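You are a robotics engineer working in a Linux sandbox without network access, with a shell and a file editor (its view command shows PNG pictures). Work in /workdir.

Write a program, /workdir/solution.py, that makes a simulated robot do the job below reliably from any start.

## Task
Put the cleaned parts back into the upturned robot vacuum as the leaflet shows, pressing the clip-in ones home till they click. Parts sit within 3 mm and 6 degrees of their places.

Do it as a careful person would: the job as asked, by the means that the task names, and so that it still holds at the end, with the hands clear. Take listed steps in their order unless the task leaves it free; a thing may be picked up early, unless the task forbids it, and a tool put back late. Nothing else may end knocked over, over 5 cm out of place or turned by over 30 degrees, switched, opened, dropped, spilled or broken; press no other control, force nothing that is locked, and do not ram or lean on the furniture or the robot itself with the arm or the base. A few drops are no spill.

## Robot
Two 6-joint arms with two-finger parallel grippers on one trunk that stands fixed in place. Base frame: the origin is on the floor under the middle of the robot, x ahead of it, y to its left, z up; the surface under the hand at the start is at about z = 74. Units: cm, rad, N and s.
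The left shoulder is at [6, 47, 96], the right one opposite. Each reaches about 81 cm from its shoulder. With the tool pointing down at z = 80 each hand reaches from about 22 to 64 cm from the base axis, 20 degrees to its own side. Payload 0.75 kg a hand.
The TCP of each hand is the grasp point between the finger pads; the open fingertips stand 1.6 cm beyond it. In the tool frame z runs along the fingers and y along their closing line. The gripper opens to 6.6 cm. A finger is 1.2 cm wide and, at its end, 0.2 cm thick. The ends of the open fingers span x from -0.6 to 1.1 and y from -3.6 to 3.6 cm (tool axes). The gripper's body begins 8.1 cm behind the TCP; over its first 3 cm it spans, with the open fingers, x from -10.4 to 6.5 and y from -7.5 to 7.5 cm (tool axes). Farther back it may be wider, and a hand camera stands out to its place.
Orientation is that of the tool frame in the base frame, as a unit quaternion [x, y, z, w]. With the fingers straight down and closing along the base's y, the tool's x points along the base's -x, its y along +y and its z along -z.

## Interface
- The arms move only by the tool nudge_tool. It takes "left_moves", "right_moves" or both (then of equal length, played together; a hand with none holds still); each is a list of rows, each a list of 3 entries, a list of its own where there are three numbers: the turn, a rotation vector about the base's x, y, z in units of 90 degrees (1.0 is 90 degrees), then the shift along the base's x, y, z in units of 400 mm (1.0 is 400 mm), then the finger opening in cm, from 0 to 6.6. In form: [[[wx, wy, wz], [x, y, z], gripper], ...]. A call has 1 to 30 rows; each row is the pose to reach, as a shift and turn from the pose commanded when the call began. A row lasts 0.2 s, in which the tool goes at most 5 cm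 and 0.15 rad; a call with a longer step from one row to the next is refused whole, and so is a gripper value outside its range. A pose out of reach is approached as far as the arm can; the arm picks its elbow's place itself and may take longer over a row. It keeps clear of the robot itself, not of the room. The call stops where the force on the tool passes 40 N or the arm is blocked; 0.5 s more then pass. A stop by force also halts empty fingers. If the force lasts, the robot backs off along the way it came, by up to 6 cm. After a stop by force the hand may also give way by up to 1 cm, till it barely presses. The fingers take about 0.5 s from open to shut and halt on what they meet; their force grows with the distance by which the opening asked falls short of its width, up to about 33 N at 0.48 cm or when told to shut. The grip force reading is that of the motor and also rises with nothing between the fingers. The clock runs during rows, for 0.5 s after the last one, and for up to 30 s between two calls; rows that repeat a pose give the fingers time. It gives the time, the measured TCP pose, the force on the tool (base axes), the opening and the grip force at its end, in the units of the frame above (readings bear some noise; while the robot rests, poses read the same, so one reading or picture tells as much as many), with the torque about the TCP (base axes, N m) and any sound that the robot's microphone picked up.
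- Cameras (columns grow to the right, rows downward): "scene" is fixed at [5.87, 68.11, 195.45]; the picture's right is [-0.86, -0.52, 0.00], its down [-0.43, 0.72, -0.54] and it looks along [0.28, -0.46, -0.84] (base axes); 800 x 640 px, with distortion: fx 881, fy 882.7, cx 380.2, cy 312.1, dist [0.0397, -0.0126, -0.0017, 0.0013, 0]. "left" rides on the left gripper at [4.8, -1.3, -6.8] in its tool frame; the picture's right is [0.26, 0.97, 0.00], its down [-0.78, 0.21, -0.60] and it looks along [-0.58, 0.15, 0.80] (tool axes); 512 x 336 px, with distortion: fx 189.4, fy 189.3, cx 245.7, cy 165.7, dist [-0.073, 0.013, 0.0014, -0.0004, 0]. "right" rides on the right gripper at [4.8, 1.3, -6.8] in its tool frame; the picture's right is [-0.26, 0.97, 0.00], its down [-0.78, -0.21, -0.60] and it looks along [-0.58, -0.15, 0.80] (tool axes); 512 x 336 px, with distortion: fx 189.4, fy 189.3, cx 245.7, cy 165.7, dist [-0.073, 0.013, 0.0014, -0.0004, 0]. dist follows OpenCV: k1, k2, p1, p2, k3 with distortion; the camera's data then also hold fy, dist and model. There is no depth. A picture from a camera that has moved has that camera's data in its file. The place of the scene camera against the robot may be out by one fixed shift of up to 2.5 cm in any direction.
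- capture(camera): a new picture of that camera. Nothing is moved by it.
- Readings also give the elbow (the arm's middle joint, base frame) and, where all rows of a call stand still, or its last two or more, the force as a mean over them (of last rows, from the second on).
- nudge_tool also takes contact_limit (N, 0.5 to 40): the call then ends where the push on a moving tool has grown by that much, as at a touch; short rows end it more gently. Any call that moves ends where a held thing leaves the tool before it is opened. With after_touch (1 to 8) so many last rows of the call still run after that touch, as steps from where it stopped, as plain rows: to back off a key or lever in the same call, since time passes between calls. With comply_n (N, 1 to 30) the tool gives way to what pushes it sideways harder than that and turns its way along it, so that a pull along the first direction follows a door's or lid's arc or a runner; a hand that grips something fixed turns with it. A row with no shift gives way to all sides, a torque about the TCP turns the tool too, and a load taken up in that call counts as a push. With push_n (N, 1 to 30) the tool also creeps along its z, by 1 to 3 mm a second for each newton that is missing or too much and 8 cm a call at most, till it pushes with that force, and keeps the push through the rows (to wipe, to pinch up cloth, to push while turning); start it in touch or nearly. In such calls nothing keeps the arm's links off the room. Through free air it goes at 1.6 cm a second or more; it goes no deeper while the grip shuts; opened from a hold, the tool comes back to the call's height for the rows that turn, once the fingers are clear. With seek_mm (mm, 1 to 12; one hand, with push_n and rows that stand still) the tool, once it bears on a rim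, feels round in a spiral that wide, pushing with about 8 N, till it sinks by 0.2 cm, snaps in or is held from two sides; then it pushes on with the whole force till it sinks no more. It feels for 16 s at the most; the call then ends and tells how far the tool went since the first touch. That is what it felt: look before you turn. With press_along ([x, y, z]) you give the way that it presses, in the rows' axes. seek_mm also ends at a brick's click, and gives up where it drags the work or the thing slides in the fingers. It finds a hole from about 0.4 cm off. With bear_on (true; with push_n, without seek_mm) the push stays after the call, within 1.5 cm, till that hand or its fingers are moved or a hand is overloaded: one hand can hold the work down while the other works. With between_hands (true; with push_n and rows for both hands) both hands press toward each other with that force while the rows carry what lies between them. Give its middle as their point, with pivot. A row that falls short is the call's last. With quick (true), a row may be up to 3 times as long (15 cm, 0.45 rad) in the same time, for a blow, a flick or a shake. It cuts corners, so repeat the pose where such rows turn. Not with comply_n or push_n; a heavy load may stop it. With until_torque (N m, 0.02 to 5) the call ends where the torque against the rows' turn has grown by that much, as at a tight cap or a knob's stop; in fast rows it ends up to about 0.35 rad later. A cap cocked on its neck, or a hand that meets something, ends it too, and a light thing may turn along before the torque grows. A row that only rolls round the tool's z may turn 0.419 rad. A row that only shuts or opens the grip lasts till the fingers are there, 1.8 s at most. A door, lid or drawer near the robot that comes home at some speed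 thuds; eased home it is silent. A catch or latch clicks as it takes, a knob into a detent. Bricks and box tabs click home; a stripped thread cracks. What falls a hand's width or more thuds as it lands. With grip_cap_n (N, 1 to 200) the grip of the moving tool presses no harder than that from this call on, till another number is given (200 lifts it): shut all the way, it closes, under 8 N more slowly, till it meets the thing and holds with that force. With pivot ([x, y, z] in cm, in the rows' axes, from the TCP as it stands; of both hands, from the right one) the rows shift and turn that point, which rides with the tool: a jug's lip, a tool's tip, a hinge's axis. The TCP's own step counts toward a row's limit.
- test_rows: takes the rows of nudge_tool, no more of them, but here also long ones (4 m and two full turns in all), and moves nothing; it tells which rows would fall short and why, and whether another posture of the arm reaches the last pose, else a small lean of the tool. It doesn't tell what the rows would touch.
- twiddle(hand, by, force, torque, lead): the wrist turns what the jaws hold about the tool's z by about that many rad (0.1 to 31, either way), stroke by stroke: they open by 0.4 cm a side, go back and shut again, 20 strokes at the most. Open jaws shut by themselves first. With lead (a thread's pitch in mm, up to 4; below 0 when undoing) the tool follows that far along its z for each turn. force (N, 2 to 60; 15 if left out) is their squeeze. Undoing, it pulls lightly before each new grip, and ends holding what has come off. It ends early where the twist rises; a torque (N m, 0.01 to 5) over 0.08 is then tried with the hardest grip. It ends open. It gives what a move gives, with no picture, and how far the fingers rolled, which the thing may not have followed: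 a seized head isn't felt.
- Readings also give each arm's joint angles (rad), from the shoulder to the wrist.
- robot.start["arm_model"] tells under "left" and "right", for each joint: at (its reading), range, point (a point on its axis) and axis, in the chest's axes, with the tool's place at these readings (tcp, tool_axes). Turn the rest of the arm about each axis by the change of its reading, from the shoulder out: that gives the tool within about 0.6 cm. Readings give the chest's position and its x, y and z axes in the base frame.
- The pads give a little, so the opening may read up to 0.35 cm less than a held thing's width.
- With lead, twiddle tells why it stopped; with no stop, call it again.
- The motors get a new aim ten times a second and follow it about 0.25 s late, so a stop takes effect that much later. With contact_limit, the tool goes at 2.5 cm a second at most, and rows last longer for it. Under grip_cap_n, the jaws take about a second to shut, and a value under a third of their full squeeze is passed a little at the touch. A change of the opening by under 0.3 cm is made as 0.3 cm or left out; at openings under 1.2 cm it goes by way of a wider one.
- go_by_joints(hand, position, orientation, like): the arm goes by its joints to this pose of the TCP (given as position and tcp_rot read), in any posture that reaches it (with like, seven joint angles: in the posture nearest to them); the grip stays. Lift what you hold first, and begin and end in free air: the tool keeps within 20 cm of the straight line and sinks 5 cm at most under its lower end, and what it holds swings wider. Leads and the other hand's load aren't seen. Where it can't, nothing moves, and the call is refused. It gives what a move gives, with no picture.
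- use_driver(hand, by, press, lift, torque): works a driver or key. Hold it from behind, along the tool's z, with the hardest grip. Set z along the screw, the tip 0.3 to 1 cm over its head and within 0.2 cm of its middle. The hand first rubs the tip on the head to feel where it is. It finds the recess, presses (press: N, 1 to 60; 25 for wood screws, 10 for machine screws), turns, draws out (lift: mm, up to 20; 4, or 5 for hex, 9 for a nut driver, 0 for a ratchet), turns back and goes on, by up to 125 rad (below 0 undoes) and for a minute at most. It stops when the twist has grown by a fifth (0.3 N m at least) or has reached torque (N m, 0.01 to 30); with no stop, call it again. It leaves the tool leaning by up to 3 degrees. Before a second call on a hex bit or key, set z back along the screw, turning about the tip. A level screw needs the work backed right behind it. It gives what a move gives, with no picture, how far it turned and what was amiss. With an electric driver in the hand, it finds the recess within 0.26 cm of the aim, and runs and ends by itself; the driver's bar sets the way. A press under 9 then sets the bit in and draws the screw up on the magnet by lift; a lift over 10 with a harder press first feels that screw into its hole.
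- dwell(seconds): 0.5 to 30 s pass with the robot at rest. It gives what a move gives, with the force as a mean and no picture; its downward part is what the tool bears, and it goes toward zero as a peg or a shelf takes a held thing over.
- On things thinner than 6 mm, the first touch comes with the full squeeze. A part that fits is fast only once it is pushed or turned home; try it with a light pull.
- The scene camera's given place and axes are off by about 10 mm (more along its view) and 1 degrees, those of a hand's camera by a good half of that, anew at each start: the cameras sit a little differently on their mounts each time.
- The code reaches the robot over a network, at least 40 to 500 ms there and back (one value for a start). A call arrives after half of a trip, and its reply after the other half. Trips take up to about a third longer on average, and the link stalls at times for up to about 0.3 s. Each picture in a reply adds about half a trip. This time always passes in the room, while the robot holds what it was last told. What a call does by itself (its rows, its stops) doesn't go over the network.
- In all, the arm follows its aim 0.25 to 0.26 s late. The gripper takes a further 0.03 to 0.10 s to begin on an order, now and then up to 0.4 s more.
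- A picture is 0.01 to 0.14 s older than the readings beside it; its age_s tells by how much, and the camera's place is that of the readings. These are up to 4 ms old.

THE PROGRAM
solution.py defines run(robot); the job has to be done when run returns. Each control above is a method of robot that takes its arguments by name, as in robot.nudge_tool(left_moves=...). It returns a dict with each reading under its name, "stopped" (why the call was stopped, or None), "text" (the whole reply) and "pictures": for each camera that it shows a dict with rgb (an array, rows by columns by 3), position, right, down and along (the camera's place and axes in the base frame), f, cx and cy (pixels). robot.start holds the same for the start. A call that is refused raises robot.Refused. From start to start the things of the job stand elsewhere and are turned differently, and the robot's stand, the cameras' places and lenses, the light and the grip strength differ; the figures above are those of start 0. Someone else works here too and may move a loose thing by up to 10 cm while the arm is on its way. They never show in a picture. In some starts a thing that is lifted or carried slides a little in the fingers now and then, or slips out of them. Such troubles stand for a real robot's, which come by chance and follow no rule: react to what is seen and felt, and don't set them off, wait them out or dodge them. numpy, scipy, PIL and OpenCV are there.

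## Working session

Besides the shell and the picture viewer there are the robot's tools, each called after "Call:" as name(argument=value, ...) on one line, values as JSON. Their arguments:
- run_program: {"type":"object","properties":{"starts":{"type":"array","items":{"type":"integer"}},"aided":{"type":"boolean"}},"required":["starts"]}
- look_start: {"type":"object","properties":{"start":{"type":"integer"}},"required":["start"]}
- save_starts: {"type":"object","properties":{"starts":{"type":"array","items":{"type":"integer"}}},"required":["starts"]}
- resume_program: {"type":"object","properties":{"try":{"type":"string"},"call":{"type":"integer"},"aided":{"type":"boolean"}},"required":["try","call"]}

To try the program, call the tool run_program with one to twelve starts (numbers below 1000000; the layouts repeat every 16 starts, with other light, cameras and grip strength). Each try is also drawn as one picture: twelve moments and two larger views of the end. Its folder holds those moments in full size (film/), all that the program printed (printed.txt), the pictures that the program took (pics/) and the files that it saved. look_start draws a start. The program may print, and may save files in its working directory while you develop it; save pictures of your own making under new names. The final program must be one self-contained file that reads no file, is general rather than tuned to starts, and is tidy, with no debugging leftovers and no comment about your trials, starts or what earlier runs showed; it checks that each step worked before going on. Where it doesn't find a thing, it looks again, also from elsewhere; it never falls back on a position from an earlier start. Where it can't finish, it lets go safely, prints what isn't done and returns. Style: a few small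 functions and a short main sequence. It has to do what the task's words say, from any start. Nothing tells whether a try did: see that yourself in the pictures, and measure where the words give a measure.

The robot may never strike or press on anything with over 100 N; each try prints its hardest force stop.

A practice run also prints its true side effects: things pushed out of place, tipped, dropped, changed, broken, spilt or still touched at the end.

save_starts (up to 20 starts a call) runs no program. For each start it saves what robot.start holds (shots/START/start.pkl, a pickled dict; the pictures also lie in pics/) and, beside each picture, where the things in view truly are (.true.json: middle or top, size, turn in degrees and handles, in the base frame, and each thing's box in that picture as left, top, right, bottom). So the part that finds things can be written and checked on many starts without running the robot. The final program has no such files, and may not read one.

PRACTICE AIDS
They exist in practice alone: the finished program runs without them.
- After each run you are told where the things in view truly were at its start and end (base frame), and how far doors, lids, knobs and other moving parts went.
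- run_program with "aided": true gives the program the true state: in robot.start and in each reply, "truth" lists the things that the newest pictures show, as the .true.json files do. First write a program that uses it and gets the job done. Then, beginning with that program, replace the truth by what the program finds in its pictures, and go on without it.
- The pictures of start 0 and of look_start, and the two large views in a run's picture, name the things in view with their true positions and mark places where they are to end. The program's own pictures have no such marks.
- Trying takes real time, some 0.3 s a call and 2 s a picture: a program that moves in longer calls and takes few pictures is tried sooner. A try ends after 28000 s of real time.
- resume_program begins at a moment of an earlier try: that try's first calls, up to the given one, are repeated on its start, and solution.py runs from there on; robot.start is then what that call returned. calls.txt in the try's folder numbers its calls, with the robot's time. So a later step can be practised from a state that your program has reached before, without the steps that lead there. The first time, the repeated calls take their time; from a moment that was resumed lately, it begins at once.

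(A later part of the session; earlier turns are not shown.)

```bash
cd /workdir; cat src/f_calibrate.py src/g_plan.py src/h_arm.py
```

```text
# ---------------------------------------------------------------- calibration

MOUNT_PLAY = loose((0.6, 0.6, 0.8), 0.5)
JOINT_PLAY = np.radians([1.2, 0.7, 0.7, 2.5, 1.2, 2.5])


def fit_mount(side, shots):
    """Where a hand camera sits on its gripper, from pictures of the fingers: the pose and its information."""
    shifts = lattice(steps(2.0, 0.2), steps(1.6, 0.2), steps(2.4, 0.3))
    shots = [(picture, finger_edges(opening)) for picture, opening in shots]
    for picture, _ in shots:
        picture.place, picture.blocks = nominal_mount(side), []
    score = np.mean([picture.sweep(shape, pose(), shifts, 7) for picture, shape in shots], axis=0)
    score -= 0.003 * (shifts ** 2 @ np.diag(MOUNT_PLAY)[:3])
    best = []
    for _ in range(5):
        start = shifts[score.argmax()]
        score[np.linalg.norm(shifts - start, axis=1) < 0.5] = 0
        best.append([picture.fit(shape, pose(), MOUNT_PLAY, (), (8, 5, 3, 2), pose(start)) for picture, shape in shots])
    fits = max(best, key=lambda fits: sum(fit.quality for fit in fits))
    if np.mean([fit.quality for fit in fits]) < 0.45:
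        raise Trouble(f"the {side} camera does not show its fingers")
    info = sum(fit.info for fit in fits) + MOUNT_PLAY
    off = np.linalg.solve(info, sum((fit.info + MOUNT_PLAY) @ untwist(fit.place) for fit in fits))
    return inv(twist(off)) @ nominal_mount(side), info


def whitener(info, shift, turn):
    """A matrix that scales a pose's error to its standard deviations, with a floor under them."""
    return np.linalg.cholesky(np.linalg.inv(np.linalg.inv(info + loose(30, 60)) + np.linalg.inv(loose(shift, turn)))).T


def fit_arms(mounts, views, deck):
    """The joints' zero errors, the cameras' mounts and the deck's place that explain all views of the deck.

    A view is (side, joint readings, the deck as the camera has it, that fit's information)."""
    sides = list(mounts)
    scales = [whitener(info, 0.03, 0.08) for *_, info in views]
    holds = [whitener(mounts[side][1], 0.04, 0.15) for side in sides]

    def unpack(x):
        arms = {side: (x[4 + 12 * k:][:6], inv(twist(x[10 + 12 * k:][:6])) @ mounts[side][0]) for k, side in enumerate(sides)}
        return arms, deck @ twist(np.r_[x[:3], 0, 0, x[3]])

    def errors(x):
        arms, place = unpack(x)
        seen = [scale @ untwist(inv(T) @ inv(forward(side, q + arms[side][0]) @ arms[side][1]) @ place)
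                for (side, q, T, _), scale in zip(views, scales)]
        seen = [e / (1 + (e @ e) / 40) ** 0.4 for e in seen]
        held = [np.r_[x[4 + 12 * k:][:6] / JOINT_PLAY, hold @ x[10 + 12 * k:][:6]] for k, hold in enumerate(holds)]
        return np.concatenate(seen + held + [x[:4] / [5, 5, 0.15, 0.2]])

    found = least_squares(errors, np.zeros(4 + 12 * len(sides)), x_scale="jac")
    return *unpack(found.x), np.linalg.norm(found.fun[:6 * len(views)].reshape(-1, 6), axis=1)


def find_deck(arm):
    """Look ahead of the robot for the vacuum, from more places and for more turns if need be."""
    for turns in (steps(15, 5), steps(180, 6)):
        for x, y in ((42, -4), (52, -4), (42, 10), (42, -18)):
            arm.travel(arm.facing((x, y, TABLE + DECK_HEIGHT), 32, pitch=5 if x < 50 else 20))
            picture = arm.look()
            guess = pose((x, y, TABLE + DECK_HEIGHT)) @ spin(Z, -90)
            fit = picture.search(DECK, guess, loose(2, 5), 16, turns, tries=6)
            fit = picture.fit(DECK, fit.place, loose(2, 5), (), (8, 5, 3, 2))
            if fit.quality > 0.6 and fit.amount > 100:
                return pose((*fit.place[:2, 3], TABLE + DECK_HEIGHT)) @ spin(Z, heading(fit.place))
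    raise Trouble("the vacuum is nowhere to be seen")


def calibrate(arms):
    """Learn each camera's mount and each joint's zero error from views of the deck. Gives the deck's place."""
    mounts, views, deck = {}, [], None
    for arm in arms:
        shots = []
        for opening in (WIDE, 4.4, 2.2):
            arm.grip(opening, 3)
            shots.append((arm.look(), arm.width))
        mounts[arm.side] = fit_mount(arm.side, shots)
        arm.mount = mounts[arm.side][0]
        arm.park()
    for arm in arms:
        deck = find_deck(arm) if deck is None else deck
        target = deck[:3, 3] + 4 * unit((SHOULDER[arm.side] - deck[:3, 3]) * [1, 1, 0])
        for roll, pitch, turn in ((0, 0, 0), (20, 25, -60), (-20, 10, -125), (0, -15, -30), (-20, 25, 60), (20, 10, 125), (0, 35, 20)):
            choices = [arm.facing(target, far, roll, pitch + more, turn) for more in (0, 10, 20, 30) for far in (22, 27)]
            choices = [T for T in choices if strain(arm.side, T) < 7 and apply(T, TIP * Z)[2] > CRUISE - 3]
            if choices:
                arm.travel(choices[0])
                picture = arm.look()
                fit = picture.search(DECK, deck, loose(2, 5), 5, steps(8, 4))
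                fit = picture.fit(DECK, fit.place, loose(2, 5), (), (6, 4, 3, 2))
                if fit.quality > 0.55:
                    views.append((arm.side, arm.q, inv(picture.place) @ fit.place, fit.info))
        arm.park()
    found, deck, errors = fit_arms(mounts, views, deck)
    for arm in arms:
        arm.zero, arm.mount = found[arm.side]
        if sum(view[0] == arm.side and error < 5 for view, error in zip(views, errors)) < 3:
            raise Trouble(f"the {arm.side} arm could not be calibrated")
    return deck


# ---------------------------------------------------------------- choosing grasps and routes

LIMITS = np.array([(-2.2, -1.6, 0.55, -1.7, 0.3, -2.9), (2.2, 1.18, 2.7, 1.7, 2.1, 2.9)])
EASY = np.array([(-1.8, -1.0, 1.0, -0.8, 0.7, -2.4), (1.8, 0.85, 2.4, 0.8, 1.8, 2.4)])
STAND = Shape().block((-40, 17.7), both(70), (60, 82.4))
for shoulder in SHOULDER.values():
    STAND.drum(pose(shoulder), 9.5, (-20, 0), 0, ANY)
HULL = Shape().drum(pose(), 16.2, (-DECK_HEIGHT, 0.05), 0, ANY)
BODY = np.r_[lattice((-0.5, 3.3), np.linspace(-7.4, 7.4, 5), (-8, -11)), lattice((-8.3, -4.5), (-3.3, 0, 3.3), (-8.3, -11)),
             lattice((-10.4,), (-3, 0, 3), (-11, -14)), lattice((6.4,), (-3, 0, 3), (-7.5, -9)), lattice((4.8,), (-3, 0, 3), (-6.2,)),
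             lattice((-4, 4), (-4, 4), (-15, -20))]


def finger_points(openings):
    cuts = [(TIP, -0.2, 0.85, 0.2), (0.9, -0.45, 1.0, 0.5), (0.1, -0.7, 1.15, 0.85), (-0.9, -1.05, 1.35, 1.3),
            (-2.4, -1.6, 1.8, 2.0), (-4, -2.2, 2.9, 2.3), (-6.5, -2.9, 2.9, 2.3)]
    shut = np.array([(x, k * (y + 1e-6), z) for z, x0, x1, thick in cuts for x in (x0, x1) for y in (0, thick) for k in (-1, 1)])
    return shut + np.multiply.outer(openings, np.sign(shut) * Y / 2)


def strain(side, T):
    """How awkward tool poses are for an arm and its camera; infinite where it can't take them."""
    q = inverse(side, T)
    over = np.maximum((q - EASY[1]) / (LIMITS[1] - EASY[1]), (q - EASY[0]) / (LIMITS[0] - EASY[0])).clip(0)
    tilt = np.degrees(np.arccos(np.clip(-T[..., 2, 2], -1, 1)))
    sight = np.degrees(np.arcsin(np.clip(T[..., 2, :3] @ unit(np.array([4.5, 0, -8.4])), -1, 1)))
    cost = 3 * (over ** 2).sum(-1) + (tilt / 40) ** 2 + (np.maximum(50 - sight, 0) / 30) ** 2
    lowest = T[..., 2, 3] + (T[..., 2, :3] @ BODY.T).min(-1)
    return np.where((over.max(-1) < 1) & (tilt < 58) & (lowest > TABLE + 0.5), cost, np.inf)


def clearance(points, obstacles):
    """For each set of points, the least room to the table, the robot's stand and the obstacles (shape, place)."""
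    room = np.minimum(points[..., 2] - TABLE, STAND.room(points))
    for shape, place in obstacles:
        local = apply(inv(place), points)
        near = np.linalg.norm(local, axis=-1) < shape.extent() + 3
        room[near] = np.minimum(room[near], shape.room(local[near]))
    return room.min(-1)


def crowding(tools, openings, obstacles):
    """A cost for the hand at these poses and on its way down to them; infinite where it would hit something."""
    fingers, body = ((points @ np.swapaxes(tools[:, :3, :3], 1, 2) + tools[:, None, :3, 3]) for points in (finger_points(openings), BODY))
    near = clearance(np.concatenate([fingers, fingers + 1.5 * Z, fingers + 3 * Z], 1), obstacles)
    far = clearance(body, obstacles)
    return np.where((near < 0.03) | (far < 0.5), np.inf, 4 * (0.3 - near).clip(0) + 0.5 * (2 - far).clip(0))


def reach_costs(kind, places):
    """For each place of the part (rows), the cost of holding it there with each arm and grasp (columns)."""
    tools = np.array(places)[:, None] @ np.array([grasp.tool for grasp in kind.grasps])
    above = tools + (pose(5 * Z) - pose())
    return np.hstack([strain(side, tools) + np.where(np.isfinite(strain(side, above)), 0, np.inf) for side in SHOULDER])


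def plan_route(kind, start, goals, spots, obstacles, shunned=()):
    """The cheapest way to one of the goals, if need be with stops at spots: a list of (side, grasp, place to put it)."""
    holds = [(side, grasp) for side in SHOULDER for grasp in kind.grasps]
    places = [start, *goals, *spots]
    cost = reach_costs(kind, places) + [grasp.cost / 2 for _, grasp in holds]
    cost[0] += [3 * sum(side == s and apart(grasp.tool, g.tool)[1] < 20 for s, g in shunned) for side, grasp in holds]
    checked = set()
    for _ in range(150):
        route = cheapest_route(cost, len(goals), 3 if spots else 1)
        fresh = {place for leg in route for place in leg[::2]} - checked
        if not fresh:
            return [(*holds[hold], places[to]) for _, hold, to in route]
        for place in fresh:
            usable = np.flatnonzero(np.isfinite(cost[place]))
            grasps = [holds[hold][1] for hold in usable]
            openings = [grasp.release if 0 < place <= len(goals) else grasp.opening for grasp in grasps]
            cost[place, usable] += crowding(places[place] @ np.array([grasp.tool for grasp in grasps]), openings, obstacles)
        checked |= fresh
    return []


def cheapest_route(cost, goals, legs):
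    """Legs (from, hold, to) from place 0 to one of the next so many places."""
    left, choices, route, at = np.r_[np.inf, np.zeros(goals), np.full(len(cost) - goals - 1, np.inf)], [], [], 0
    for _ in range(legs):
        onward = cost + left[:, None]
        total = cost + onward.min(0) + 5
        choices.append((total.min(1) < left, total.argmin(1), onward.argmin(0)))
        left = np.minimum(left, total.min(1))
    for better, hold, to in choices[::-1]:
        if better[at]:
            route.append((at, hold[at], to[hold[at]]))
            at = route[-1][2]
    return route


# ---------------------------------------------------------------- moving an arm

PLAY = np.radians([0.3, 0.6, 0.52, 0.15, 0.14, 0.2])    # friction lets a joint trail its command by about this much
STIFFNESS = np.array([43, 265, 227, 10, 50, 10]) * 100  # N cm for each radian
CRUISE = 87.5                                           # what a hand carries travels above this height
NOISE = np.random.default_rng(0).normal(size=(1500, 3))


class Arm:
    """One arm with its camera. Its tool pose is the true one: the readings with the joints' zero errors added."""

    def __init__(self, robot, side):
        self.robot, self.side, self.opening, self.clicks, self.parked = robot, side, WIDE, 0, False
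        self.zero, self.mount = np.zeros(6), nominal_mount(side)
        self.play, self.slack, self.way = PLAY.copy(), np.zeros(6), np.zeros(6)
        self.whites = [table_white(robot.start["pictures"][side]["rgb"])]
        self.read(robot.start)

    @property
    def tool(self):
        return forward(self.side, self.q + self.zero)

    @property
    def aim(self):
        """The joint angles that are being commanded."""
        return self.q + self.slack

    def read(self, reply):
        self.counts = np.delete(reply[self.side + "_joint angles"], 2)
        self.q = inverse(self.side, pose(reply[self.side + "_position"], forward(self.side, self.counts)[:3, :3]), UPPER_ARM + FOREARM)
        self.width, self.force = reply[self.side + "_gripper_width"], np.array(reply[self.side + "_ft_force"])

    def rows(self, begin, poses):
        return [[list(untwist(T @ inv(begin))[3:] / (np.pi / 2)), list((T - begin)[:3, 3] / 40), float(self.opening)] for T in poses]

    def send(self, poses, **options):
        """Command these poses, one a row. Tells whether all rows were run."""
        poses, self.parked = [forward(self.side, self.aim), *poses], False
        for first in range(0, len(poses) - 1, 20):
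            reply = self.robot.nudge_tool(**{self.side + "_moves": self.rows(poses[first], poses[first + 1:first + 21])}, **options)
            self.read(reply)
            self.clicks += any(sound in str(reply.get("heard")) for sound in ("snap", "click"))
            if reply["stopped"] or any("out of reach" in key for key in reply):
                self.slack = np.zeros(6)
                return False
        return True

    def nudge(self, end, rows, **options):
        """Change the command in a straight line, and keep track of where each joint's command lies within its play."""
        before, start, begin = self.counts, self.q, forward(self.side, self.aim)
        change = untwist(inv(begin) @ end)
        if not self.send([begin @ twist(change * min(1, k / rows)) for k in range(1, rows + 2)], **options):
            return False
        moved = self.counts - before
        slack, sure, way = inverse(self.side, end, UPPER_ARM + FOREARM) - start - moved, np.abs(moved) > np.radians(0.13), np.sign(moved)
        turned = sure & (way == -self.way) & (np.abs(moved).max() < 0.04)
        self.play = np.clip(self.play + turned * 0.2 * (slack * way - self.play), 0.6 * PLAY, 1.6 * PLAY)
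        stuck = np.abs(slack) > self.play + np.radians(0.08)
        self.slack = np.where(sure, way * self.play, np.clip(slack, -self.play, self.play) - stuck * np.sign(slack) * np.radians(0.06))
        self.way = np.where(sure, way, self.way)
        return True

    def follow(self, stops, pace=3.0):
        """Go through these true joint angles, taking up each joint's play where it starts or turns back."""
        here, slack, path = self.q + self.zero, self.slack, [self.aim]
        for stop in stops:
            slack = np.where(np.abs(stop - here) > np.radians(0.05), np.sign(stop - here) * self.play, slack)
            begin, end, here = path[-1], stop - self.zero + slack, stop
            poses = forward(self.side, np.linspace(begin, end, 9))
            far, turn = np.max([apart(a, b) for a, b in zip(poses, poses[1:])], axis=0) * 8
            path += list(np.linspace(begin, end, 1 + int(np.ceil(max(far / pace, turn / (2.4 * pace), 1e-6))))[1:])
        if not self.send(forward(self.side, np.array(path[1:] + path[-1:]))):
            return False
        self.slack, self.way = slack, np.sign(slack)
        return True

    def slide(self, goal, pace=2.0):
        """Go to a pose nearby in a straight line."""
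        begin = self.tool
        n = 1 + int(apart(begin, goal)[0] / pace)
        return self.follow([inverse(self.side, begin @ twist(untwist(inv(begin) @ goal) * k / n)) for k in range(1, n + 1)], pace)

    def travel(self, goal, load=np.zeros((0, 3))):
        """Go up, over and down to a pose. load holds points of what the hand carries, in the tool's frame."""
        points = np.r_[finger_points(self.opening), BODY, load]

        def lifted(T):
            return raised(T, max(0, CRUISE - apply(T, points)[:, 2].min()))

        def upward(T):
            return [raised(T, h) for h in np.linspace(0, (lifted(T) - T)[2, 3], 5)]

        begin = self.tool
        if apart(begin, goal)[0] < 4 and apart(begin, goal)[1] < 12:
            return self.slide(goal)
        ends = inverse(self.side, np.array([lifted(begin), lifted(goal)]))
        over = [lifted(T) for T in forward(self.side, np.linspace(*ends, 2 + int(np.abs(ends[1] - ends[0]).max() / 0.22)))]
        poses = upward(begin)[1:] + over[1:-1] + upward(goal)[::-1]
        poses = [T for T, last in zip(poses, [begin] + poses) if apart(T, last)[0] + apart(T, last)[1] > 0.01]
        if not self.follow(inverse(self.side, np.array(poses))):
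            raise Trouble(f"the {self.side} arm was stopped on its way")

    def shift(self, by, rows=1, **options):
        """Shift the commanded pose without turning it."""
        return self.nudge(pose(by) @ forward(self.side, self.aim), rows, **options)

    def command_for(self, move, point, scale):
        """The commanded shift that, given the joints' play, moves a point of the tool by so much."""
        J = jacobian(self.side, self.q + self.zero)
        joints = np.linalg.inv(J)[:, :3]
        J[:3] += np.cross(J[3:].T, self.tool[:3, :3] @ point).T
        scale, best = np.r_[scale, np.radians([1.5, 1.5, 0.6])], np.asarray(move)
        J, wanted = J / scale[:, None], np.r_[move, 0, 0, 0] / scale
        for spread in (0.5, 0.2, 0.06, 0.02):
            tries = np.r_[[best], best + spread * NOISE]
            pull = self.slack + tries @ joints.T
            slack = np.clip(pull, -self.play, self.play)
            doubt = 0.08 * (slack - self.slack) * (np.abs(slack) > 0.7 * self.play)
            cost = (((pull - slack) @ J.T - wanted) ** 2).sum(1) + doubt ** 2 @ (J ** 2).sum(0) + ((tries - move) ** 2).sum(1)
            best = tries[cost.argmin()]
        return best

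    def steer(self, move, point):
        """Move a point of the tool a little by a plain shift, which the arm makes finely."""
        self.shift(self.command_for(move, point, np.array([0.045, 0.045, 0.1])))

    def approach(self, goal, points, within):
        """Bring these points of the tool's frame down to their places on a slant, so that no joint has to turn back.

        Commanded turns are coarse, so it may take a few goes till they are all within so far of their places."""
        slant, middle = Z + 0.3 * unit(np.cross(Z, goal[:3, 3] - SHOULDER[self.side])), np.mean(points, axis=0)

        def errors():
            return apply(goal, points) - apply(self.tool, points)

        for slack in within * np.array([1, 1.1, 1.2, 1.35, 1.5, 1.8, 2.2, 3]):
            self.follow([inverse(self.side, pose(k * slant) @ goal) for k in (2.9, 2.3, 1.7)], 1.0)
            askew = errors() - errors().mean(0)
            if np.abs(askew[:, :2]).max() > 0.8 * slack or np.abs(askew[:, 2]).max() > 2.5 * slack:
                continue
            for _ in range(12):
                off = errors().mean(0)
                if off[2] > 0.1 or (off[2] > -0.15 and np.abs(errors()[:, :2]).max() < slack):
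                    break
                step = np.clip(-0.5 * off[2], 0.05, 0.4)
                self.steer(np.r_[off[:2] * min(1, 1.4 * step / max(-off[2], 0.01)), -step], middle)
            if np.abs(errors()[:, :2]).max() < slack:
                return

    def lower(self, goal, point=TIP * Z):
        """Lower a point of the tool to its place, or until something bears it. Tells how far above the place it is."""
        wound, free = 0.0, self.force[2]
        for _ in range(30):
            before = apply(self.tool, point)
            off = apply(goal, point) - before
            if off[2] > -0.06 or wound > 1.5 or (wound > 0.3 and self.force[2] > free + 3.5):
                break
            step = np.clip(-0.7 * off[2], 0.12, 0.35)
            if wound < 0.3:
                self.steer(np.r_[np.clip(off[:2], -0.12, 0.12), -step], point)
            else:
                self.shift(-step * Z)
            sunk = (before - apply(self.tool, point))[2]
            wound = max(0.0, wound + step - sunk - 0.03) * (sunk < 0.8 * step)
            free += 0.4 * (self.force[2] - free) * (sunk > 0.6 * step)
        above = (apply(self.tool, point) - apply(goal, point))[2]
        if wound > 0.3:
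            self.shift(min(wound, 0.6) * Z)
        return above

    def lean(self, force):
        """Change the command by as much as makes the soft joints push with this much more force."""
        J, begin = jacobian(self.side, self.q + self.zero), forward(self.side, self.aim)
        x = J @ (J[:3].T @ force / STIFFNESS)
        rows = 1 + int(np.linalg.norm(x[:3]) / 0.5 + np.linalg.norm(x[3:]) / 0.05)
        return self.nudge(pose(begin[:3, 3] + x[:3], twist(x)[:3, :3] @ begin[:3, :3]), rows)

    def grip(self, opening, rows=4, **options):
        self.opening = opening
        self.shift(np.zeros(3), rows - 1, **options)

    def look(self):
        data = self.robot.capture(camera=self.side)["pictures"][self.side]
        self.whites.append(table_white(data["rgb"]))
        picture = Picture(data, np.percentile(self.whites[:25], 65, axis=0), self.tool @ self.mount)
        picture.blocks = [(finger_lumps(self.width), self.tool, 0.1)]
        return picture

    def facing(self, target, distance, roll=0, pitch=0, turn=0):
        """The tool pose that shows the target above the fingers, leaning against the arm's own plane."""
        way = np.asarray(target) - SHOULDER[self.side]
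        T = spin(Z, np.degrees(np.arctan2(way[1], way[0]))) @ spin(X, roll) @ spin(Y, -pitch) @ DOWN @ spin(Z, turn)
        return pose(target - apply(T @ self.mount, distance * unit(np.array([0, -0.4, 1])))) @ T

    def park(self):
        if not self.parked:
            self.travel(pose((33, -48 * MIRROR[self.side], 99)) @ DOWN)
        self.parked = True
```

```bash
cd /workdir; cat src/i_find.py src/j_handle.py
```

```text
# ---------------------------------------------------------------- finding the parts

CELL = 0.3


class Part:
    """A part and where it lies; None while that is not known."""

    def __init__(self, kind):
        self.kind, self.place, self.last_seen, self.seated = kind, None, None, False

    def lose(self):
        self.last_seen, self.place = self.place[:3, 3], None


class Bench:
    """What is known of the table: the vacuum, the parts, and spots that were seen bare."""

    def __init__(self, arms, deck):
        self.arms, self.deck, self.bare = {arm.side: arm for arm in arms}, deck, np.zeros((0, 3))
        self.parts, self.load = [Part(step.kind) for step in STEPS], None

    def use(self, side):
        """Hand over to this arm, with the other one out of its way."""
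        for arm in self.arms.values():
            if arm.side != side:
                arm.park()
        return self.arms[side]

    def holder(self, step):
        return next((part for part in self.parts if part.kind is step.within), None)

    def seat(self, step, like=None):
        """Where a step's part is to sit; of the two ways round, the one that is more like the given pose."""
        seat = (self.holder(step).place if step.within else self.deck) @ step.seat
        return seat if like is None or like[:3, 0] @ seat[:3, 0] > 0 or len(step.kind.turns) == 1 else seat @ spin(Z, 180)

    def obstacles(self, *but):
        return [(HULL, self.deck)] + [(part.kind.shape, part.place) for part in self.parts if part.place is not None and part not in but]

    def hiders(self, picture, *but):
        return [(shape, T, 0.0) for shape, T in self.obstacles(*but)[1:] if np.linalg.norm(T[:3, 3] - picture.place[:3, 3]) < 50]

    @property
    def casing(self):
        return [(CASING, self.deck, 0.0)]


def top_view(pictures, grid, height, hiders):
    """Each picture's colours on a level grid, and how much they count."""
    points = grid.reshape(-1, 3) + height * Z
    for picture in pictures:
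        steep = unit(picture.place[:3, 3] - points)[:, 2]
        seen, px = np.zeros(len(points), bool), np.zeros((len(points), 2))
        seen[steep > 0.6], px[steep > 0.6] = picture.shows(points[steep > 0.6], hiders)
        yield picture.sample(px.reshape(*grid.shape[:2], 2)), (seen * steep ** 6).reshape(grid.shape[:2])


def tone_map(views, tone):
    total = sum(weight for _, weight in views)
    return np.float32(sum(likeness(rgb, TONES[tone], 1.3)[0] * weight for rgb, weight in views) / (total + 1e-6))


def footprint(size, turn):
    """A template that asks for a rectangle's tone within it and against that tone around it."""
    line = steps(np.ceil((np.hypot(*size) / 2 + 1.5) / CELL) * CELL, CELL)
    out = (np.abs(apply(spin(Z, -turn), lattice(line, line, [0]))[:, :2]) - np.array(size) / 2).max(1).reshape(len(line), -1)
    inner, ring = out < 0, (out > 0.5) & (out < 1.4)
    return np.float32(inner / inner.sum() - ring / ring.sum())


def candidates(kind, rest, tones, grid, count):
    """Places where the map of the kind's tone looks most like its footprint."""
    size = np.abs(rest[:2, :3]) @ kind.size if kind.blob is None else kind.blob
    turns = np.arange(0, 180, 12)
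    scores = np.array([cv2.filter2D(tones, -1, footprint(size, turn), borderType=cv2.BORDER_REPLICATE) for turn in turns])
    best = scores.max(0)
    for _ in range(count):
        at = np.unravel_index(best.argmax(), best.shape)
        if best[at] < 0.08:
            return
        yield pose(grid[at]) @ spin(Z, turns[scores[:, at[0], at[1]].argmax()]) @ rest
        best[np.linalg.norm(grid - grid[at], axis=-1) < max(size) / 2 + 1] = 0


def good_views(kind, place, pictures, hiders):
    """The pictures that show most of a part, the best first."""
    points = apply(place, lattice(*[np.linspace(-0.5, 0.5, 3)] * 2, (0.5, 1)) * kind.size)
    shares = [picture.shows(points, hiders)[0].mean() for picture in pictures]
    worth = [share ** 2 * unit(p.place[:3, 3] - place[:3, 3])[2] / np.linalg.norm(p.place[:3, 3] - place[:3, 3])
             for p, share in zip(pictures, shares)]
    return [pictures[k] for k in np.argsort(worth)[::-1] if shares[k] > 0.6 and worth[k] > 0.4 * max(worth)][:3]


def blueness(place, pictures):
    """How blue the floor of one half of the cassette looks. That of the half for the filters bears a white label."""
    points, shades = apply(place, lattice(steps(2, 0.5) + 2.93, steps(1.5, 0.5), [0.3])), [0.5]
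    for picture in pictures:
        seen, px = picture.shows(points, [(CASSETTE.shape, place, 0.0)])
        shades += list(likeness(picture.sample(px[None])[0], TONES[STEEL], 1.3)[0][seen])
    return np.mean(shades)


def examine(kind, place, pictures, hiders, span=0.6, turns=(0,)):
    """Fit a part in the picture that shows it best, and judge that fit by the others too. None if none shows it."""
    views = good_views(kind, place, pictures, hiders)
    if not views:
        return None
    fit = views[0].search(kind.shape, place, lying(place), span, turns, hiders)
    fits = [fit] + [picture.fit(kind.shape, fit.place, lying(fit.place, 0.25, 2), hiders, (4, 3, 2)) for picture in views[1:]]
    fit.quality = sum(f.quality * f.amount for f in fits) / (sum(f.amount for f in fits) + 1e-6) / kind.usual
    if kind is CASSETTE and blueness(fit.place, views) > blueness(fit.place @ spin(Z, 180), views):
        fit.place = fit.place @ spin(Z, 180)
    return fit


def overlap(kind, place, other):
    points = apply(inv(other.place) @ place, lattice(*[(-0.3, 0, 0.3)] * 2, [0.5]) * kind.size)
    return np.any(np.all(np.abs(points - other.kind.size * Z / 2) < other.kind.size / 2 + [0, 0, 1], axis=1))


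def take_stock(bench, pictures):
    """Bring the loose parts' places up to date, and look for those whose place isn't known."""
    for part in bench.parts:
        if part.place is not None and part.place[2, 3] < TABLE + 2.5:
            fit = examine(part.kind, part.place, pictures, bench.casing + bench.hiders(pictures[0], part))
            if fit is not None and fit.quality > 0.55:
                part.place = fit.place
            elif fit is not None:
                part.lose()
    kinds = {part.kind.name: part.kind for part in bench.parts if part.place is None}.values()
    eyes = np.array([picture.place[:2, 3] for picture in pictures])
    xs, ys = (np.arange(low - 24, high + 30, CELL) for low, high in zip(eyes.min(0), eyes.max(0)))
    grid, found, views = lattice(xs, ys, [TABLE]).reshape(len(xs), len(ys), 3), [], {}
    for kind, rest in [(kind, rest) for kind in kinds for rest in kind.rests]:
        height = round(np.abs(rest[2, :3]) @ kind.size - 0.3)
        if height not in views:
            views[height] = list(top_view(pictures, grid, height, bench.casing))
        for place in candidates(kind, rest, tone_map(views[height], kind.tone), grid, 8 if kind.tone == DARK else 4):
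            fit = examine(kind, place, pictures, bench.casing, 1.2, kind.doubt(rest))
            if fit is not None and fit.quality > 0.55:
                found.append((fit, kind))
    for fit, kind in sorted(found, key=lambda pair: -pair[0].quality):
        wanted = [part for part in bench.parts if part.kind is kind and part.place is None]
        if wanted and not any(overlap(kind, fit.place, other) for other in bench.parts if other.place is not None):
            wanted[0].place = fit.place
    return grid, found


def photograph(bench, side, targets, distance=30):
    """Pictures of these points, from above."""
    arm, pictures = bench.use(side), []
    arm.opening = WIDE
    for target in targets:
        choices = [arm.facing(target, distance, 0, pitch) for pitch in (5, 15, 25, 35, 45)]
        choices = [T for T in choices if strain(side, T) < 6 and STAND.room(apply(T, np.r_[BODY, finger_points(WIDE)])).min() > 2]
        if choices:
            arm.travel(choices[0])
            pictures.append(arm.look())
    return pictures


def survey(bench, distance=30):
    """Look over the whole table on both sides of the vacuum."""
    pictures = []
    for side in SHOULDER:
        around = [(x, y) for k, y in enumerate((52, 36, 21)) for x in (-15, 2, 19)[::1 - 2 * (k % 2)]] + [(-19, 5)]
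        pictures += photograph(bench, side, [bench.deck[:3, 3] + (x, -MIRROR[side] * y, -DECK_HEIGHT) for x, y in around], distance)
    grid, _ = take_stock(bench, pictures)
    white = np.uint8(tone_map(list(top_view(pictures, grid, 0, bench.casing)), TOP) > 0.6)
    room = CELL * cv2.distanceTransform(np.pad(white, 1), cv2.DIST_L2, 5)[1:-1, 1:-1]
    spots = np.dstack([grid, room])[::13, ::13].reshape(-1, 4)
    bench.bare = spots[(spots[:, 3] > 3) & (spots[:, 0] < bench.deck[0, 3] + 13)]


def nearer_side(point):
    return "left" if point[1] > 0 else "right"


def look_for(bench, part):
    """Find a part that is not where it was: close by first, then all over the table."""
    pictures = []
    for more in ([(0, 0, 0)], [(6, 8, 0), (6, -8, 0), (-7, 0, 0)]) if part.last_seen is not None else ():
        pictures += photograph(bench, nearer_side(part.last_seen), np.array(more) + (*part.last_seen[:2], TABLE), 26)
        if pictures:
            take_stock(bench, pictures)
        if part.place is not None:
            return
    survey(bench, 27)


# ---------------------------------------------------------------- handling a part

class Load:
    """A part in a hand: its pose in the tool's frame."""

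    def __init__(self, arm, part, grasp):
        self.arm, self.part, self.grasp, self.held = arm, part, grasp, inv(arm.tool) @ part.place
        part.lose()

    @property
    def place(self):
        return self.arm.tool @ self.held

    @property
    def points(self):
        return apply(self.held, lattice(*[(-0.5, 0.5)] * 2, (0, 1)) * self.part.kind.size)

    @property
    def gripped(self):
        return self.arm.width > max(0.5 * self.grasp.width, self.grasp.width - 1.2) - 0.1

    def tool_for(self, place):
        return place @ inv(self.held)

    def check(self, picture=None, hiders=()):
        """See that the part is still held, and how it lies in the fingers."""
        if not self.gripped:
            raise Trouble(f"the {self.part.kind.name} is not in the fingers")
        kind, picture = self.part.kind, picture or self.arm.look()
        play, fits = loose((0.3, 0.15, 0.3), (2, 5, 2), self.held), []
        for sag, tip in [(z, a) for z in (0, 0.6) for a in (0, -0.15, 0.15, -0.35, 0.35)]:
            starts = [self.arm.tool @ twist(np.r_[x, 0, sag, 0, tip, 0]) @ self.held for x in (0, -0.7, 0.7)]
            fits += [picture.fit(kind.shape, start, play, hiders, (12, 7, 4, 2, 2)) for start in starts]
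            fit = max(fits, key=lambda fit: fit.quality + 0.015 * (fit is fits[0]))
            if fit.quality > 0.85 * kind.usual:
                break
        if fit.quality > 0.45 * kind.usual:
            self.held = inv(self.arm.tool) @ fit.place
        return fit


def find_again(bench, picture, part):
    """Refit a part in a close picture. False if it isn't about where it was."""
    kind, hiders = part.kind, bench.casing + bench.hiders(picture, part)
    on_table = part.place[2, 3] < TABLE + 2.5
    info = lying(part.place) if on_table else loose(0.3, 3)
    fit = picture.search(kind.shape, part.place, info, 0.9, range(0, 180, 10) if kind is CASTER and on_table else (-5, 0, 5), hiders)
    if fit.quality > 0.55 * kind.usual:
        part.place = fit.place
    return fit.quality > 0.55 * kind.usual


def find_deck_again(bench, picture, step):
    """Refit the vacuum, which may slide on the table, and the cassette if the step is about that."""
    held = [(bench.load.part.kind.shape, bench.load.place, 0.1)] if bench.load else []
    hiders, level = bench.hiders(picture) + held, pose((*bench.deck[:2, 3], TABLE + DECK_HEIGHT)) @ spin(Z, heading(bench.deck))
    fit = picture.fit(DECK, level, loose((0.2, 0.2, 0.1), (0.3, 0.3, 0.5)), hiders, (8, 5, 3, 2))
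    if fit.quality < 0.6:
        other = picture.search(DECK, level, lying(level), 3, steps(9, 3), hiders)
        fit = other if other.quality > fit.quality + 0.08 else fit
    if fit.quality > 0.45 and fit.amount > 30:
        for part in bench.parts:
            if part.seated:
                part.place = fit.place @ inv(bench.deck) @ part.place
        bench.deck = fit.place
    if step.within:
        holder = bench.holder(step)
        info = loose((0.05, 0.05, 0.05), (0.2, 0.2, 0.4))
        holder.place = picture.fit(holder.kind.shape, holder.place, info, bench.casing + bench.hiders(picture, holder) + held, (4, 3, 2)).place
    return fit


def pick(bench, side, part, grasp):
    """Take a part into the hand. False if it no longer lies as the grasp was planned for."""
    arm, planned = bench.use(side), part.place
    arm.opening = WIDE
    arm.travel(raised(planned @ grasp.tool, 3.5 + part.kind.size[2] / 2))
    if not find_again(bench, arm.look(), part):
        part.lose()
        return False
    if apart(planned, part.place)[0] > 1.2 or apart(planned, part.place)[1] > 8:
        return False
    goal, arm.opening = part.place @ grasp.tool, grasp.opening
    tips = finger_points(grasp.opening)[:8]
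    over = apply(part.place, part.kind.corners)[:, 2].max() - apply(goal, tips)[:, 2].min()
    arm.approach(raised(goal, np.clip(over, 0, 2.5) + 0.3), tips, 0.22)
    if arm.lower(goal) > 0.3:
        raise Trouble(f"the fingers met something above the {part.kind.name}")
    arm.grip(0, 6)
    bench.load = Load(arm, part, grasp)
    arm.slide(raised(arm.tool, 3))
    bench.load.check()
    return True


def let_go(bench):
    """Open the fingers and lift them off. The part stays where it is."""
    load, arm, bench.load = bench.load, bench.load.arm, None
    load.part.place = load.place
    arm.grip(load.grasp.release, 4)
    arm.slide(raised(arm.tool, 2), 1.0)
    arm.opening = WIDE
    arm.slide(raised(arm.tool, 2.5))


def put_down(bench, place):
    load, arm = bench.load, bench.load.arm
    arm.travel(raised(load.tool_for(place), 3), load.points)
    load.check()
    arm.approach(raised(load.tool_for(place), 0.5), load.points, 0.3)
    arm.lower(raised(load.tool_for(place), -0.2), load.held[:3, 3])
    let_go(bench)
    load.part.place = place


def insert(bench, step, turn):
    """Lower the part into its bay and let go. If it lands on the rim, lift it, look and aim anew."""
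    load, arm, underside = bench.load, bench.load.arm, step.kind.corners[::2]

    def tool_at(height, aside=np.zeros(3)):
        return load.tool_for(pose(height * Z + aside) @ bench.seat(step) @ spin(Z, turn))

    def look():
        picture = arm.look()
        load.check(picture, [(step.walls, bench.seat(step), 0.0)] + bench.hiders(picture))
        find_deck_again(bench, picture, step)

    arm.travel(tool_at(step.rim + 2.5), load.points)
    look()
    arm.slide(tool_at(step.rim + 0.8), 1.0)
    for attempt in range(10):
        look()
        aside = 0.02 * min(attempt, 5) * NOISE[attempt] * [1, 1, 0]
        arm.approach(tool_at(step.rim + 0.3, aside), apply(load.held, underside), 0.075)
        tips = apply(inv(load.held), finger_points(arm.width)[:8])[:, 2].min()
        release = max(step.release, min(step.rim + 0.1 - tips, step.rim - 0.25))
        arm.lower(tool_at(release, aside), load.held[:3, 3])
        look()
        if apply(inv(bench.seat(step)) @ load.place, underside)[:, 2].max() < (release + step.rim) / 2 + 0.04:
            return let_go(bench)
        arm.slide(tool_at(step.rim + 0.9), 1.0)
    raise Trouble(f"the {step.kind.name} does not go into its place")


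def touch_poses(bench, point, part):
    """The arm and the pose with which shut fingers best press down on a point."""
    choices, obstacles = [], bench.obstacles(part)[int(point[2] < bench.deck[2, 3]):]
    tip = lattice((-0.16, 0.82), (-0.19, 0.19), [TIP])
    for side in SHOULDER:
        way = point - SHOULDER[side]
        for pitch, turn in [(pitch, turn) for pitch in np.arange(0, 50, 3) for turn in (0, 90, -90)]:
            T = spin(Z, np.degrees(np.arctan2(way[1], way[0]))) @ spin(Y, -pitch) @ DOWN @ spin(Z, turn)
            corners = apply(T, tip)
            T = pose(point - corners[corners[:, 2] < corners[:, 2].min() + 0.1].mean(0)) @ T
            cost = strain(side, T) + (pitch / 25) ** 2 + 0.5 * bench.arms[side].parked
            choices.append((cost + crowding(raised(T, 0.3)[None], [0], obstacles)[0], side, T))
    cost, side, T = min(choices, key=lambda choice: choice[0])
    if not np.isfinite(cost):
        raise Trouble(f"no hand reaches the {part.kind.name} to press it")
    return side, T


def press(bench, part):
    """Press on the top of a part with shut fingers, harder and harder, till a click is heard."""
    point = apply(part.place, part.kind.size * Z)
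    side, goal = touch_poses(bench, point, part)
    arm, tip = bench.use(side), apply(inv(goal), point)
    arm.opening, clicks, force = 0, arm.clicks, 0
    arm.travel(raised(goal, 3.5))
    arm.approach(raised(goal, 0.5), [tip], 0.12)
    arm.lower(raised(goal, -0.8), tip)
    while arm.clicks == clicks and force < 48 and np.linalg.norm(arm.force) < 34:
        force = force + 3.5 if arm.lean(-3.5 * Z) else 0
    arm.lean(force * Z)
    arm.slide(raised(goal, 2.5), 1.0)
    return arm.clicks > clicks
```

```bash
cd /workdir; cat src/k_main.py dev/hooks.py dev/trace.py dev/exp5.py dev/lib.py dev/pr.sh dev/build.sh dev/ed.py; ls runs | tail -20
```

```text
# ---------------------------------------------------------------- the job

def resting_spots(bench, part):
    """Places where a part can be put down to be taken another way or by the other hand."""
    kind, obstacles = part.kind, bench.obstacles(part)
    room = np.hypot(*kind.size[:2]) / 2 + 1
    spots = bench.bare[bench.bare[:, 3] > room, :3]
    spots = spots[clearance(spots[:, None] + 9 * Z, []) > 0]
    spots = spots[np.min([shape.room(apply(inv(place), spots + 0.6 * Z)) for shape, place in obstacles], axis=0) > room + 0.5]
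    places = [pose(spot) @ spin(Z, turn) @ rest for spot in spots for turn in range(0, 360, 30) for rest in kind.rests]
    if kind is WHEEL:
        places += [bench.deck @ pose((x, -6.4, 0)) @ spin(Z, turn) for x in (-8.3, 8.3) for turn in (90, 270)]
    return places


def choose_route(bench, step, part, shunned):
    """The hand and grasp for the next move, where it takes the part, and its turn if that is into the bay."""
    goals = [raised(bench.seat(step) @ spin(Z, turn), step.release) for turn in step.kind.turns]
    obstacles = bench.obstacles(part)
    route = plan_route(step.kind, part.place, goals, [], obstacles, shunned)
    route = route or plan_route(step.kind, part.place, goals, resting_spots(bench, part), obstacles, shunned)
    if not route:
        raise Trouble(f"no way was found to bring the {step.kind.name} to its place")
    side, grasp, place = route[0]
    return side, grasp, place, next((turn for turn, goal in zip(step.kind.turns, goals) if goal is place), None)


def lies_in_bay(bench, step, part, side):
    """Look how a part lies that was let go at its bay: level in it, on its rim or with one side down."""
    kind = step.kind
    picture, = photograph(bench, side, [apply(bench.seat(step), step.rim * Z)], 17)
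    find_deck_again(bench, picture, step)
    seat = bench.seat(step, part.place)
    starts = [seat, raised(seat, step.rim / 2), raised(seat, step.rim), part.place]
    for way, share in [(way, share) for way in (X, -X, Y, -Y) for share in (0.5, 1)]:
        half = np.abs(way) @ kind.corners[-1]
        tilt = min(np.degrees(np.arctan(share * step.rim / half / 2)), 25)
        starts.append(seat @ pose(0.4 * way + (step.rim - half * np.sin(np.radians(tilt))) * Z) @ spin(np.cross(way, Z), tilt))
    hiders = [(step.walls, seat, 0.0)] + bench.hiders(picture, part)
    fits = [picture.fit(kind.shape, start, loose(0.25, 2.5), hiders, (8, 5, 3, 2)) for start in starts]
    fit = max(fits, key=lambda fit: fit.quality * min(1, fit.amount / 25) + 0.06 * (fit is fits[0]))
    part.place = fit.place
    if fit.quality < 0.5 * kind.usual:
        part.lose()
        return False
    return (apply(inv(seat) @ fit.place, kind.corners) - kind.corners)[:, 2].max() < 0.6


def free_hands(bench):
    """After trouble: put down what is still held, and get both hands clear."""
    load = bench.load
    if load and load.gripped:
        load.arm.slide(raised(load.arm.tool, 3))
        put_down(bench, load.origin)
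    elif load:
        load.part.last_seen, bench.load = load.place[:3, 3], None
    for arm in bench.arms.values():
        if not arm.parked:
            arm.slide(raised(arm.tool, 3))


def do_step(bench, step):
    part, shunned = next(part for part in bench.parts if part.kind is step.kind and not part.seated), []
    for _ in range(8):
        if part.place is not None and part.place[2, 3] < TABLE + 2.5:
            take_stock(bench, photograph(bench, nearer_side(part.place[:3, 3]), [part.place[:3, 3]], 22))
        for lost in [other for other in bench.parts if other.place is None]:
            look_for(bench, lost)
        if part.place is None:
            raise Trouble(f"the {step.kind.name} was not found")
        side, grasp, place, turn = choose_route(bench, step, part, shunned)
        clicks = bench.arms[side].clicks
        if not pick(bench, side, part, grasp):
            continue
        if turn is None:
            put_down(bench, place)
            continue
        insert(bench, step, turn)
        if lies_in_bay(bench, step, part, side):
            if step.clips and bench.arms[side].clicks == clicks:
                press(bench, part)
                lies_in_bay(bench, step, part, next(arm.side for arm in bench.arms.values() if not arm.parked))
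            part.seated = True
            return
    raise Trouble(f"the {step.kind.name} could not be brought to its place")


# ======== dev hooks
import pickle, time
np.set_printoptions(precision=2, suppress=True, linewidth=200)
LOG = []
NCALL = [0]
def note(*a):
    print('[%d]' % NCALL[0], *a)
class Spy:
    def __init__(s, robot): s._r = robot
    def __getattr__(s, k):
        v = getattr(s._r, k)
        if k in ('start', 'Refused') or not callable(v): return v
        def call(**kw):
            r = v(**kw); NCALL[0] += 1
            keep = {a: b for a, b in r.items() if a not in ('pictures',)}
            if k == 'capture':
                d = dict(list(r['pictures'].values())[0]); d['png'] = cv2.imencode('.png', np.asarray(d.pop('rgb')))[1].tobytes(); keep['pic'] = d
            LOG.append(dict(n=NCALL[0], call=k, args=kw, r=keep)); return r
        return call
_look = Arm.look
def look(self):
    p = _look(self); LOG[-1].update(side=self.side, place=p.place.copy(), tool=self.tool, w=self.width, white=np.percentile(self.whites[:25], 65, axis=0)); p.n = NCALL[0]; return p
Arm.look = look
_send = Arm.send
def send(self, path, **o):
    ok = _send(self, path, **o); LOG[-1].update(side=self.side, q=self.q.copy(), tool=self.tool, slack=self.slack.copy()); return ok
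Arm.send = send
def save(): pickle.dump(LOG, open('log.pkl', 'wb'))


# ======== dev tracing
import traceback
def fmt(T): x=untwist(T); return ('%s %s'%(x[:3].round(2).tolist(),np.degrees(x[3:]).round(1).tolist())).replace(',','')
STATE={}
def truth_of(kind,near):
    for l in LOG[::-1]:
        c=[t for t in l['r'].get('truth',[]) if t['name'].split()[-1]==kind.name.split()[-1] and (t['name'].split()[0]==kind.name.split()[0] or 'filter' not in t['name'])]
        v=[t for t in l['r'].get('truth',[]) if t['name']=='robot vacuum']
        if c and v:
            D=pose(v[0]['centre'][:2]+[81.])@spin(Z,v[0]['yaw']); t=min(c,key=lambda t:np.linalg.norm(np.array(t['centre'])-near))
            return 'TRUE deck xy %s foot %.1f yaw %.0f tilt %s vac %s %s'%(apply(inv(D),t['centre'])[:2].round(1),t['foot_top_z'][0]-81,(t['yaw']-v[0]['yaw']+180)%360-180,t['tilt'],v[0]['centre'][:2],v[0]['yaw'])
        if l['call']=='capture': return ''
    return ''
def wrap(owner,name,after):
    f=globals()[name] if owner is None else getattr(owner,name)
    def g(*a,**k):
        n=NCALL[0]; r=f(*a,**k); msg=after(r,*a,**k)
        if msg: note(name,'n%d'%(NCALL[0]-n),' '.join(msg.split()))
        return r
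    if owner is None: globals()[name]=g
    else: setattr(owner,name,g)
def tiltof(T): return int(round(np.degrees(np.arccos(-T[2,2]))*(1 if T[2,0]>0 else -1)))
wrap(None,'choose_route',lambda r,b,step,part,sh:'%s %s w%.1f tilt %d/%d turn %s from %s to %s'%(step.kind.name,r[0],r[1].width,tiltof(part.place@r[1].tool),tiltof(r[2]@r[1].tool),r[3],part.place[:2,3].round(),r[2][:2,3].round()))
def lastcap(): return [l for l in LOG if l['call']=='capture'][-1]
def _chk(r,load,picture=None,hiders=()):
    lastcap().setdefault('fits',[]).append((load.part.kind.name,r.place))
    return 'q%.2f w%.2f held %s'%(r.quality/load.part.kind.usual,load.arm.width,fmt(load.held@load.grasp.tool))
wrap(Load,'check',_chk)
def _dk(r,b,p,step):
    lastcap().setdefault('fits',[]).append(('deck',r.place)); old=STATE.get('deck',b.deck); STATE['deck']=b.deck
    rel=''
    if b.load:
        rel='| rel '+fmt(inv(b.seat(step))@b.load.place@(spin(Z,180) if (inv(b.seat(step))@b.load.place)[0,0]<0 else np.eye(4)))+' '+truth_of(step.kind,b.load.place[:3,3]).split(' vac')[0]
    return 'q%.2f a%.0f d %s %s'%(r.quality,r.amount,untwist(inv(old)@b.deck)[:3].round(2),rel)
wrap(None,'find_deck_again',_dk)
def _fa(r,b,p,part):
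    lastcap().setdefault('fits',[]).append((part.kind.name,part.place)); return None if r else 'NOT FOUND'
wrap(None,'find_again',_fa)
wrap(Arm,'lower',lambda r,a,goal,point=TIP*Z:'above %.2f off %s rot %s F %s'%(r,(apply(a.tool,point)-apply(goal,point))[:2],np.degrees(untwist(a.tool@inv(goal))[3:]).round(1),a.force))
wrap(Arm,'approach',lambda r,a,goal,pts,w:'%s rot %s'%((apply(a.tool,pts)-apply(goal,pts)).mean(0),np.degrees(untwist(a.tool@inv(goal))[3:]).round(1)))
wrap(Arm,'lean',lambda r,a,f:'%s tip %s F %s'%(f[2],apply(a.tool,TIP*Z),a.force))
def _in(r,b,step,part,side):
    if part.place is None: return 'LOST '+truth_of(step.kind,part.last_seen)
    lastcap().setdefault('fits',[]).append((part.kind.name,part.place)); return '%s %s %s'%(r,fmt(inv(b.seat(step,part.place))@part.place),truth_of(step.kind,part.place[:3,3]))
wrap(None,'lies_in_bay',_in)
wrap(None,'press',lambda r,*a:'clicked' if r else 'NO CLICK')
wrap(None,'take_stock',lambda r,b,P:[p.kind.name for p in b.parts if p.place is None] and 'missing %s'%[p.kind.name for p in b.parts if p.place is None])
_send2=Arm.send
def send2(self,poses,**o):
    n=len(LOG); ok=_send2(self,poses,**o); r=LOG[-1]['r']
    if not ok: note('STOP',r['stopped'],[(k,v) for k,v in r.items() if 'reach' in k])
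    for l in LOG[n:]:
        if 'heard' in l['r']: note('HEARD',l['r']['heard'],'F',self.force)
    return ok
Arm.send=send2
def run(robot):
    robot=Spy(robot); arms=[Arm(robot,s) for s in('left','right')]
    try:
        bench=Bench(arms,calibrate(arms)); note('deck',bench.deck[:3,3],heading(bench.deck)); pickle.dump((bench.deck,NCALL[0]),open('deck.pkl','wb'))
        survey(bench)
        for step in STEPS:
            do_step(bench,step)
        for arm in arms: arm.park()
    except Exception: traceback.print_exc(file=__import__('sys').stdout)
    finally: save(); note('END cpu',time.process_time())
"""dev: load the source modules into one namespace, plus log helpers"""
import glob,pickle,sys,os,time
for _f in sorted(glob.glob('/workdir/src/[a-y]_*.py')): exec(compile(open(_f).read(),_f,'exec'))
from show import *
from scipy.spatial.transform import Rotation
np.set_printoptions(precision=3,suppress=True,linewidth=200)
def reading_(r,side): return pose(r[side+'_position'],Rotation.from_quat(r[side+'_tcp_rot']).as_matrix())
def drawfit(p,shape,place,img=None,s=1,others=(),gamma=0.65):
    if img is None: img=cv2.resize((255*np.clip(p.rgb*0.75,0,1)**gamma).astype(np.uint8),None,fx=s,fy=s,interpolation=cv2.INTER_CUBIC)
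    T,o=p.seen_from_camera(place,others); f=p.probe(shape,T,o,2)
    if f is None: return img
    w=nearest_edges(f,np.zeros(len(f['px'])),1.0)[1]
    for x,w,sh in zip(f['px'],w,f['share']):
        q=((x+0.5)*s-0.5).round().astype(int); cv2.circle(img,(int(q[0]),int(q[1])),0 if s<2.5 else 1,(0,255,0) if w>0.25*sh else (255,0,0),-1)
    return img
def cropfit(p,shape,place,size=250,others=(),half=None):
    T=inv(p.place)@place; px=p.project(apply(T,shape.rows[:,:3])); px=px[p.inside(px,-30)]
    if len(px)==0: return np.zeros((size,size,3),np.uint8)
    c=(px.min(0)+px.max(0))/2; h=half or np.ptp(px,axis=0).max()*0.6+5; s=size/(2*h)
    M=np.array([[s,0,size/2-s*c[0]],[0,s,size/2-s*c[1]]]); img=cv2.warpAffine((255*np.clip(p.rgb*0.75,0,1)**0.65).astype(np.uint8),M,(size,size),flags=cv2.INTER_CUBIC)
    T,o=p.seen_from_camera(place,others); f=p.probe(shape,T,o,2)
    if f is None: return img
    w=nearest_edges(f,np.zeros(len(f['px'])),1.0)[1]
    for x,w,sh in zip(f['px'],w,f['share']):
        q=(M@np.r_[x,1]).round().astype(int); cv2.circle(img,(int(q[0]),int(q[1])),1,(0,255,0) if w>0.25*sh else (255,0,0),-1)
    return img
KN={'battery pack':BATTERY,'battery cover':COVER,'roller guard':GUARD,'dust cassette':CASSETTE,'foam filter':FOAM,'pleated filter':PLEATED,'cassette lid':LID,'side brush':BRUSH,'swivel caster':CASTER,'drive wheel unit':WHEEL}
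def logpic(l):
    d=dict(l['r']['pic']); d['rgb']=cv2.imdecode(np.frombuffer(d['png'],np.uint8),1)
    p=Picture(d,l['white'],l['place']); p.blocks=[(finger_lumps(l['w']),l['tool'],0.1)]; p.n=l['n']; p.raw=d['rgb']; p.tool=l['tool']; p.truth=l['r'].get('truth',[]); return p
def logpics(run,a=0,b=10**9): return [logpic(l) for l in load(run) if l['call']=='capture' and 'place' in l and a<=l['n']<=b]
class FakeArm:
    def __init__(s,side): s.side=side
KINDS={k.name:k for k in globals().copy().values() if isinstance(k,Kind)}
def overlay(run,ns,cols=2,s=1.5,name='a',L=None,draw=True):
    L=L or load(run); ims=[]; lab=[]
    for l in L:
        if l['n'] in ns and l['call']=='capture' and 'place' in l:
            p=logpic(l); img=drawfit(p,Shape().ring(pose(),.01,0,0,MARK,ANY),pose((0,0,-999)),s=s); fits=l.get('fits',[]) if draw else []
            for nm,T in fits:
                oth=[(KINDS[n].shape,U,0.1) for n,U in fits if n!='deck'] if nm=='deck' else []
                img=drawfit(p,DECK if nm=='deck' else KINDS[nm].shape,T,img,s=s,others=oth)
            ims.append(img); lab.append(l['n'])
    sheet(ims,cols,name,labels=lab)
def moves(run,a,b,L=None):
    L=L or load(run); prev=None
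    for l in L:
        if not a-1<=l['n']<=b or l['call']!='nudge_tool' or 'tool' not in l: continue
        s=l['side']; r=l['r']; tip=apply(l['tool'],TIP*Z); mv=np.array(l['args'][s+'_moves'][-1][1])*40; c=np.delete(r[s+'_joint angles'],2)
        if prev is not None: print(l['n'],len(l['args'][s+'_moves']),'cmd',mv.round(2),'mv',(tip-prev[0]).round(2),'tip',tip.round(2),'dq',np.degrees(c-prev[1]).round(1),'F',r[s+'_ft_force'])
        prev=tip,c
#!/bin/bash
# pr.sh RUN [from [to]] : compact printed.txt
awk -v a=${2:-0} -v b=${3:-999999} '{n=substr($1,2)+0; if ($1 !~ /^\[/ || (n>=a && n<=b)) print}' /workdir/runs/$1/printed.txt | grep -v "lean n1 -\|^  \|^Traceback" | sed 's/find_deck_again n0/deck/; s/TRUE deck xy/T/; s/check n[01]/chk/' | cut -c1-150
#!/bin/bash
# build.sh [dev tail files...]
cd /workdir; cat src/[a-z]_*.py "$@" > solution.py; python3 -c "import ast;ast.parse(open('solution.py').read())" && wc -l solution.py
def sub(f,a,b,cnt=1):
    f='/workdir/src/'+f if '/' not in f else f
    s=open(f).read(); assert a in s,(f,a); open(f,'w').write(s.replace(a,b,cnt))
def between(f,a,b,new):
    f='/workdir/src/'+f if '/' not in f else f
    s=open(f).read(); i=s.index(a); j=s.index(b,i) if b else len(s); open(f,'w').write(s[:i]+new+s[j:])
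002_start1
003_start0
004_start8
005_start1
005_start6
006_start0
007_start1
008_start1
009_start1
010_start1
010_start3
011_start1
012_start1
012_start3
013_start1
013_start3
```

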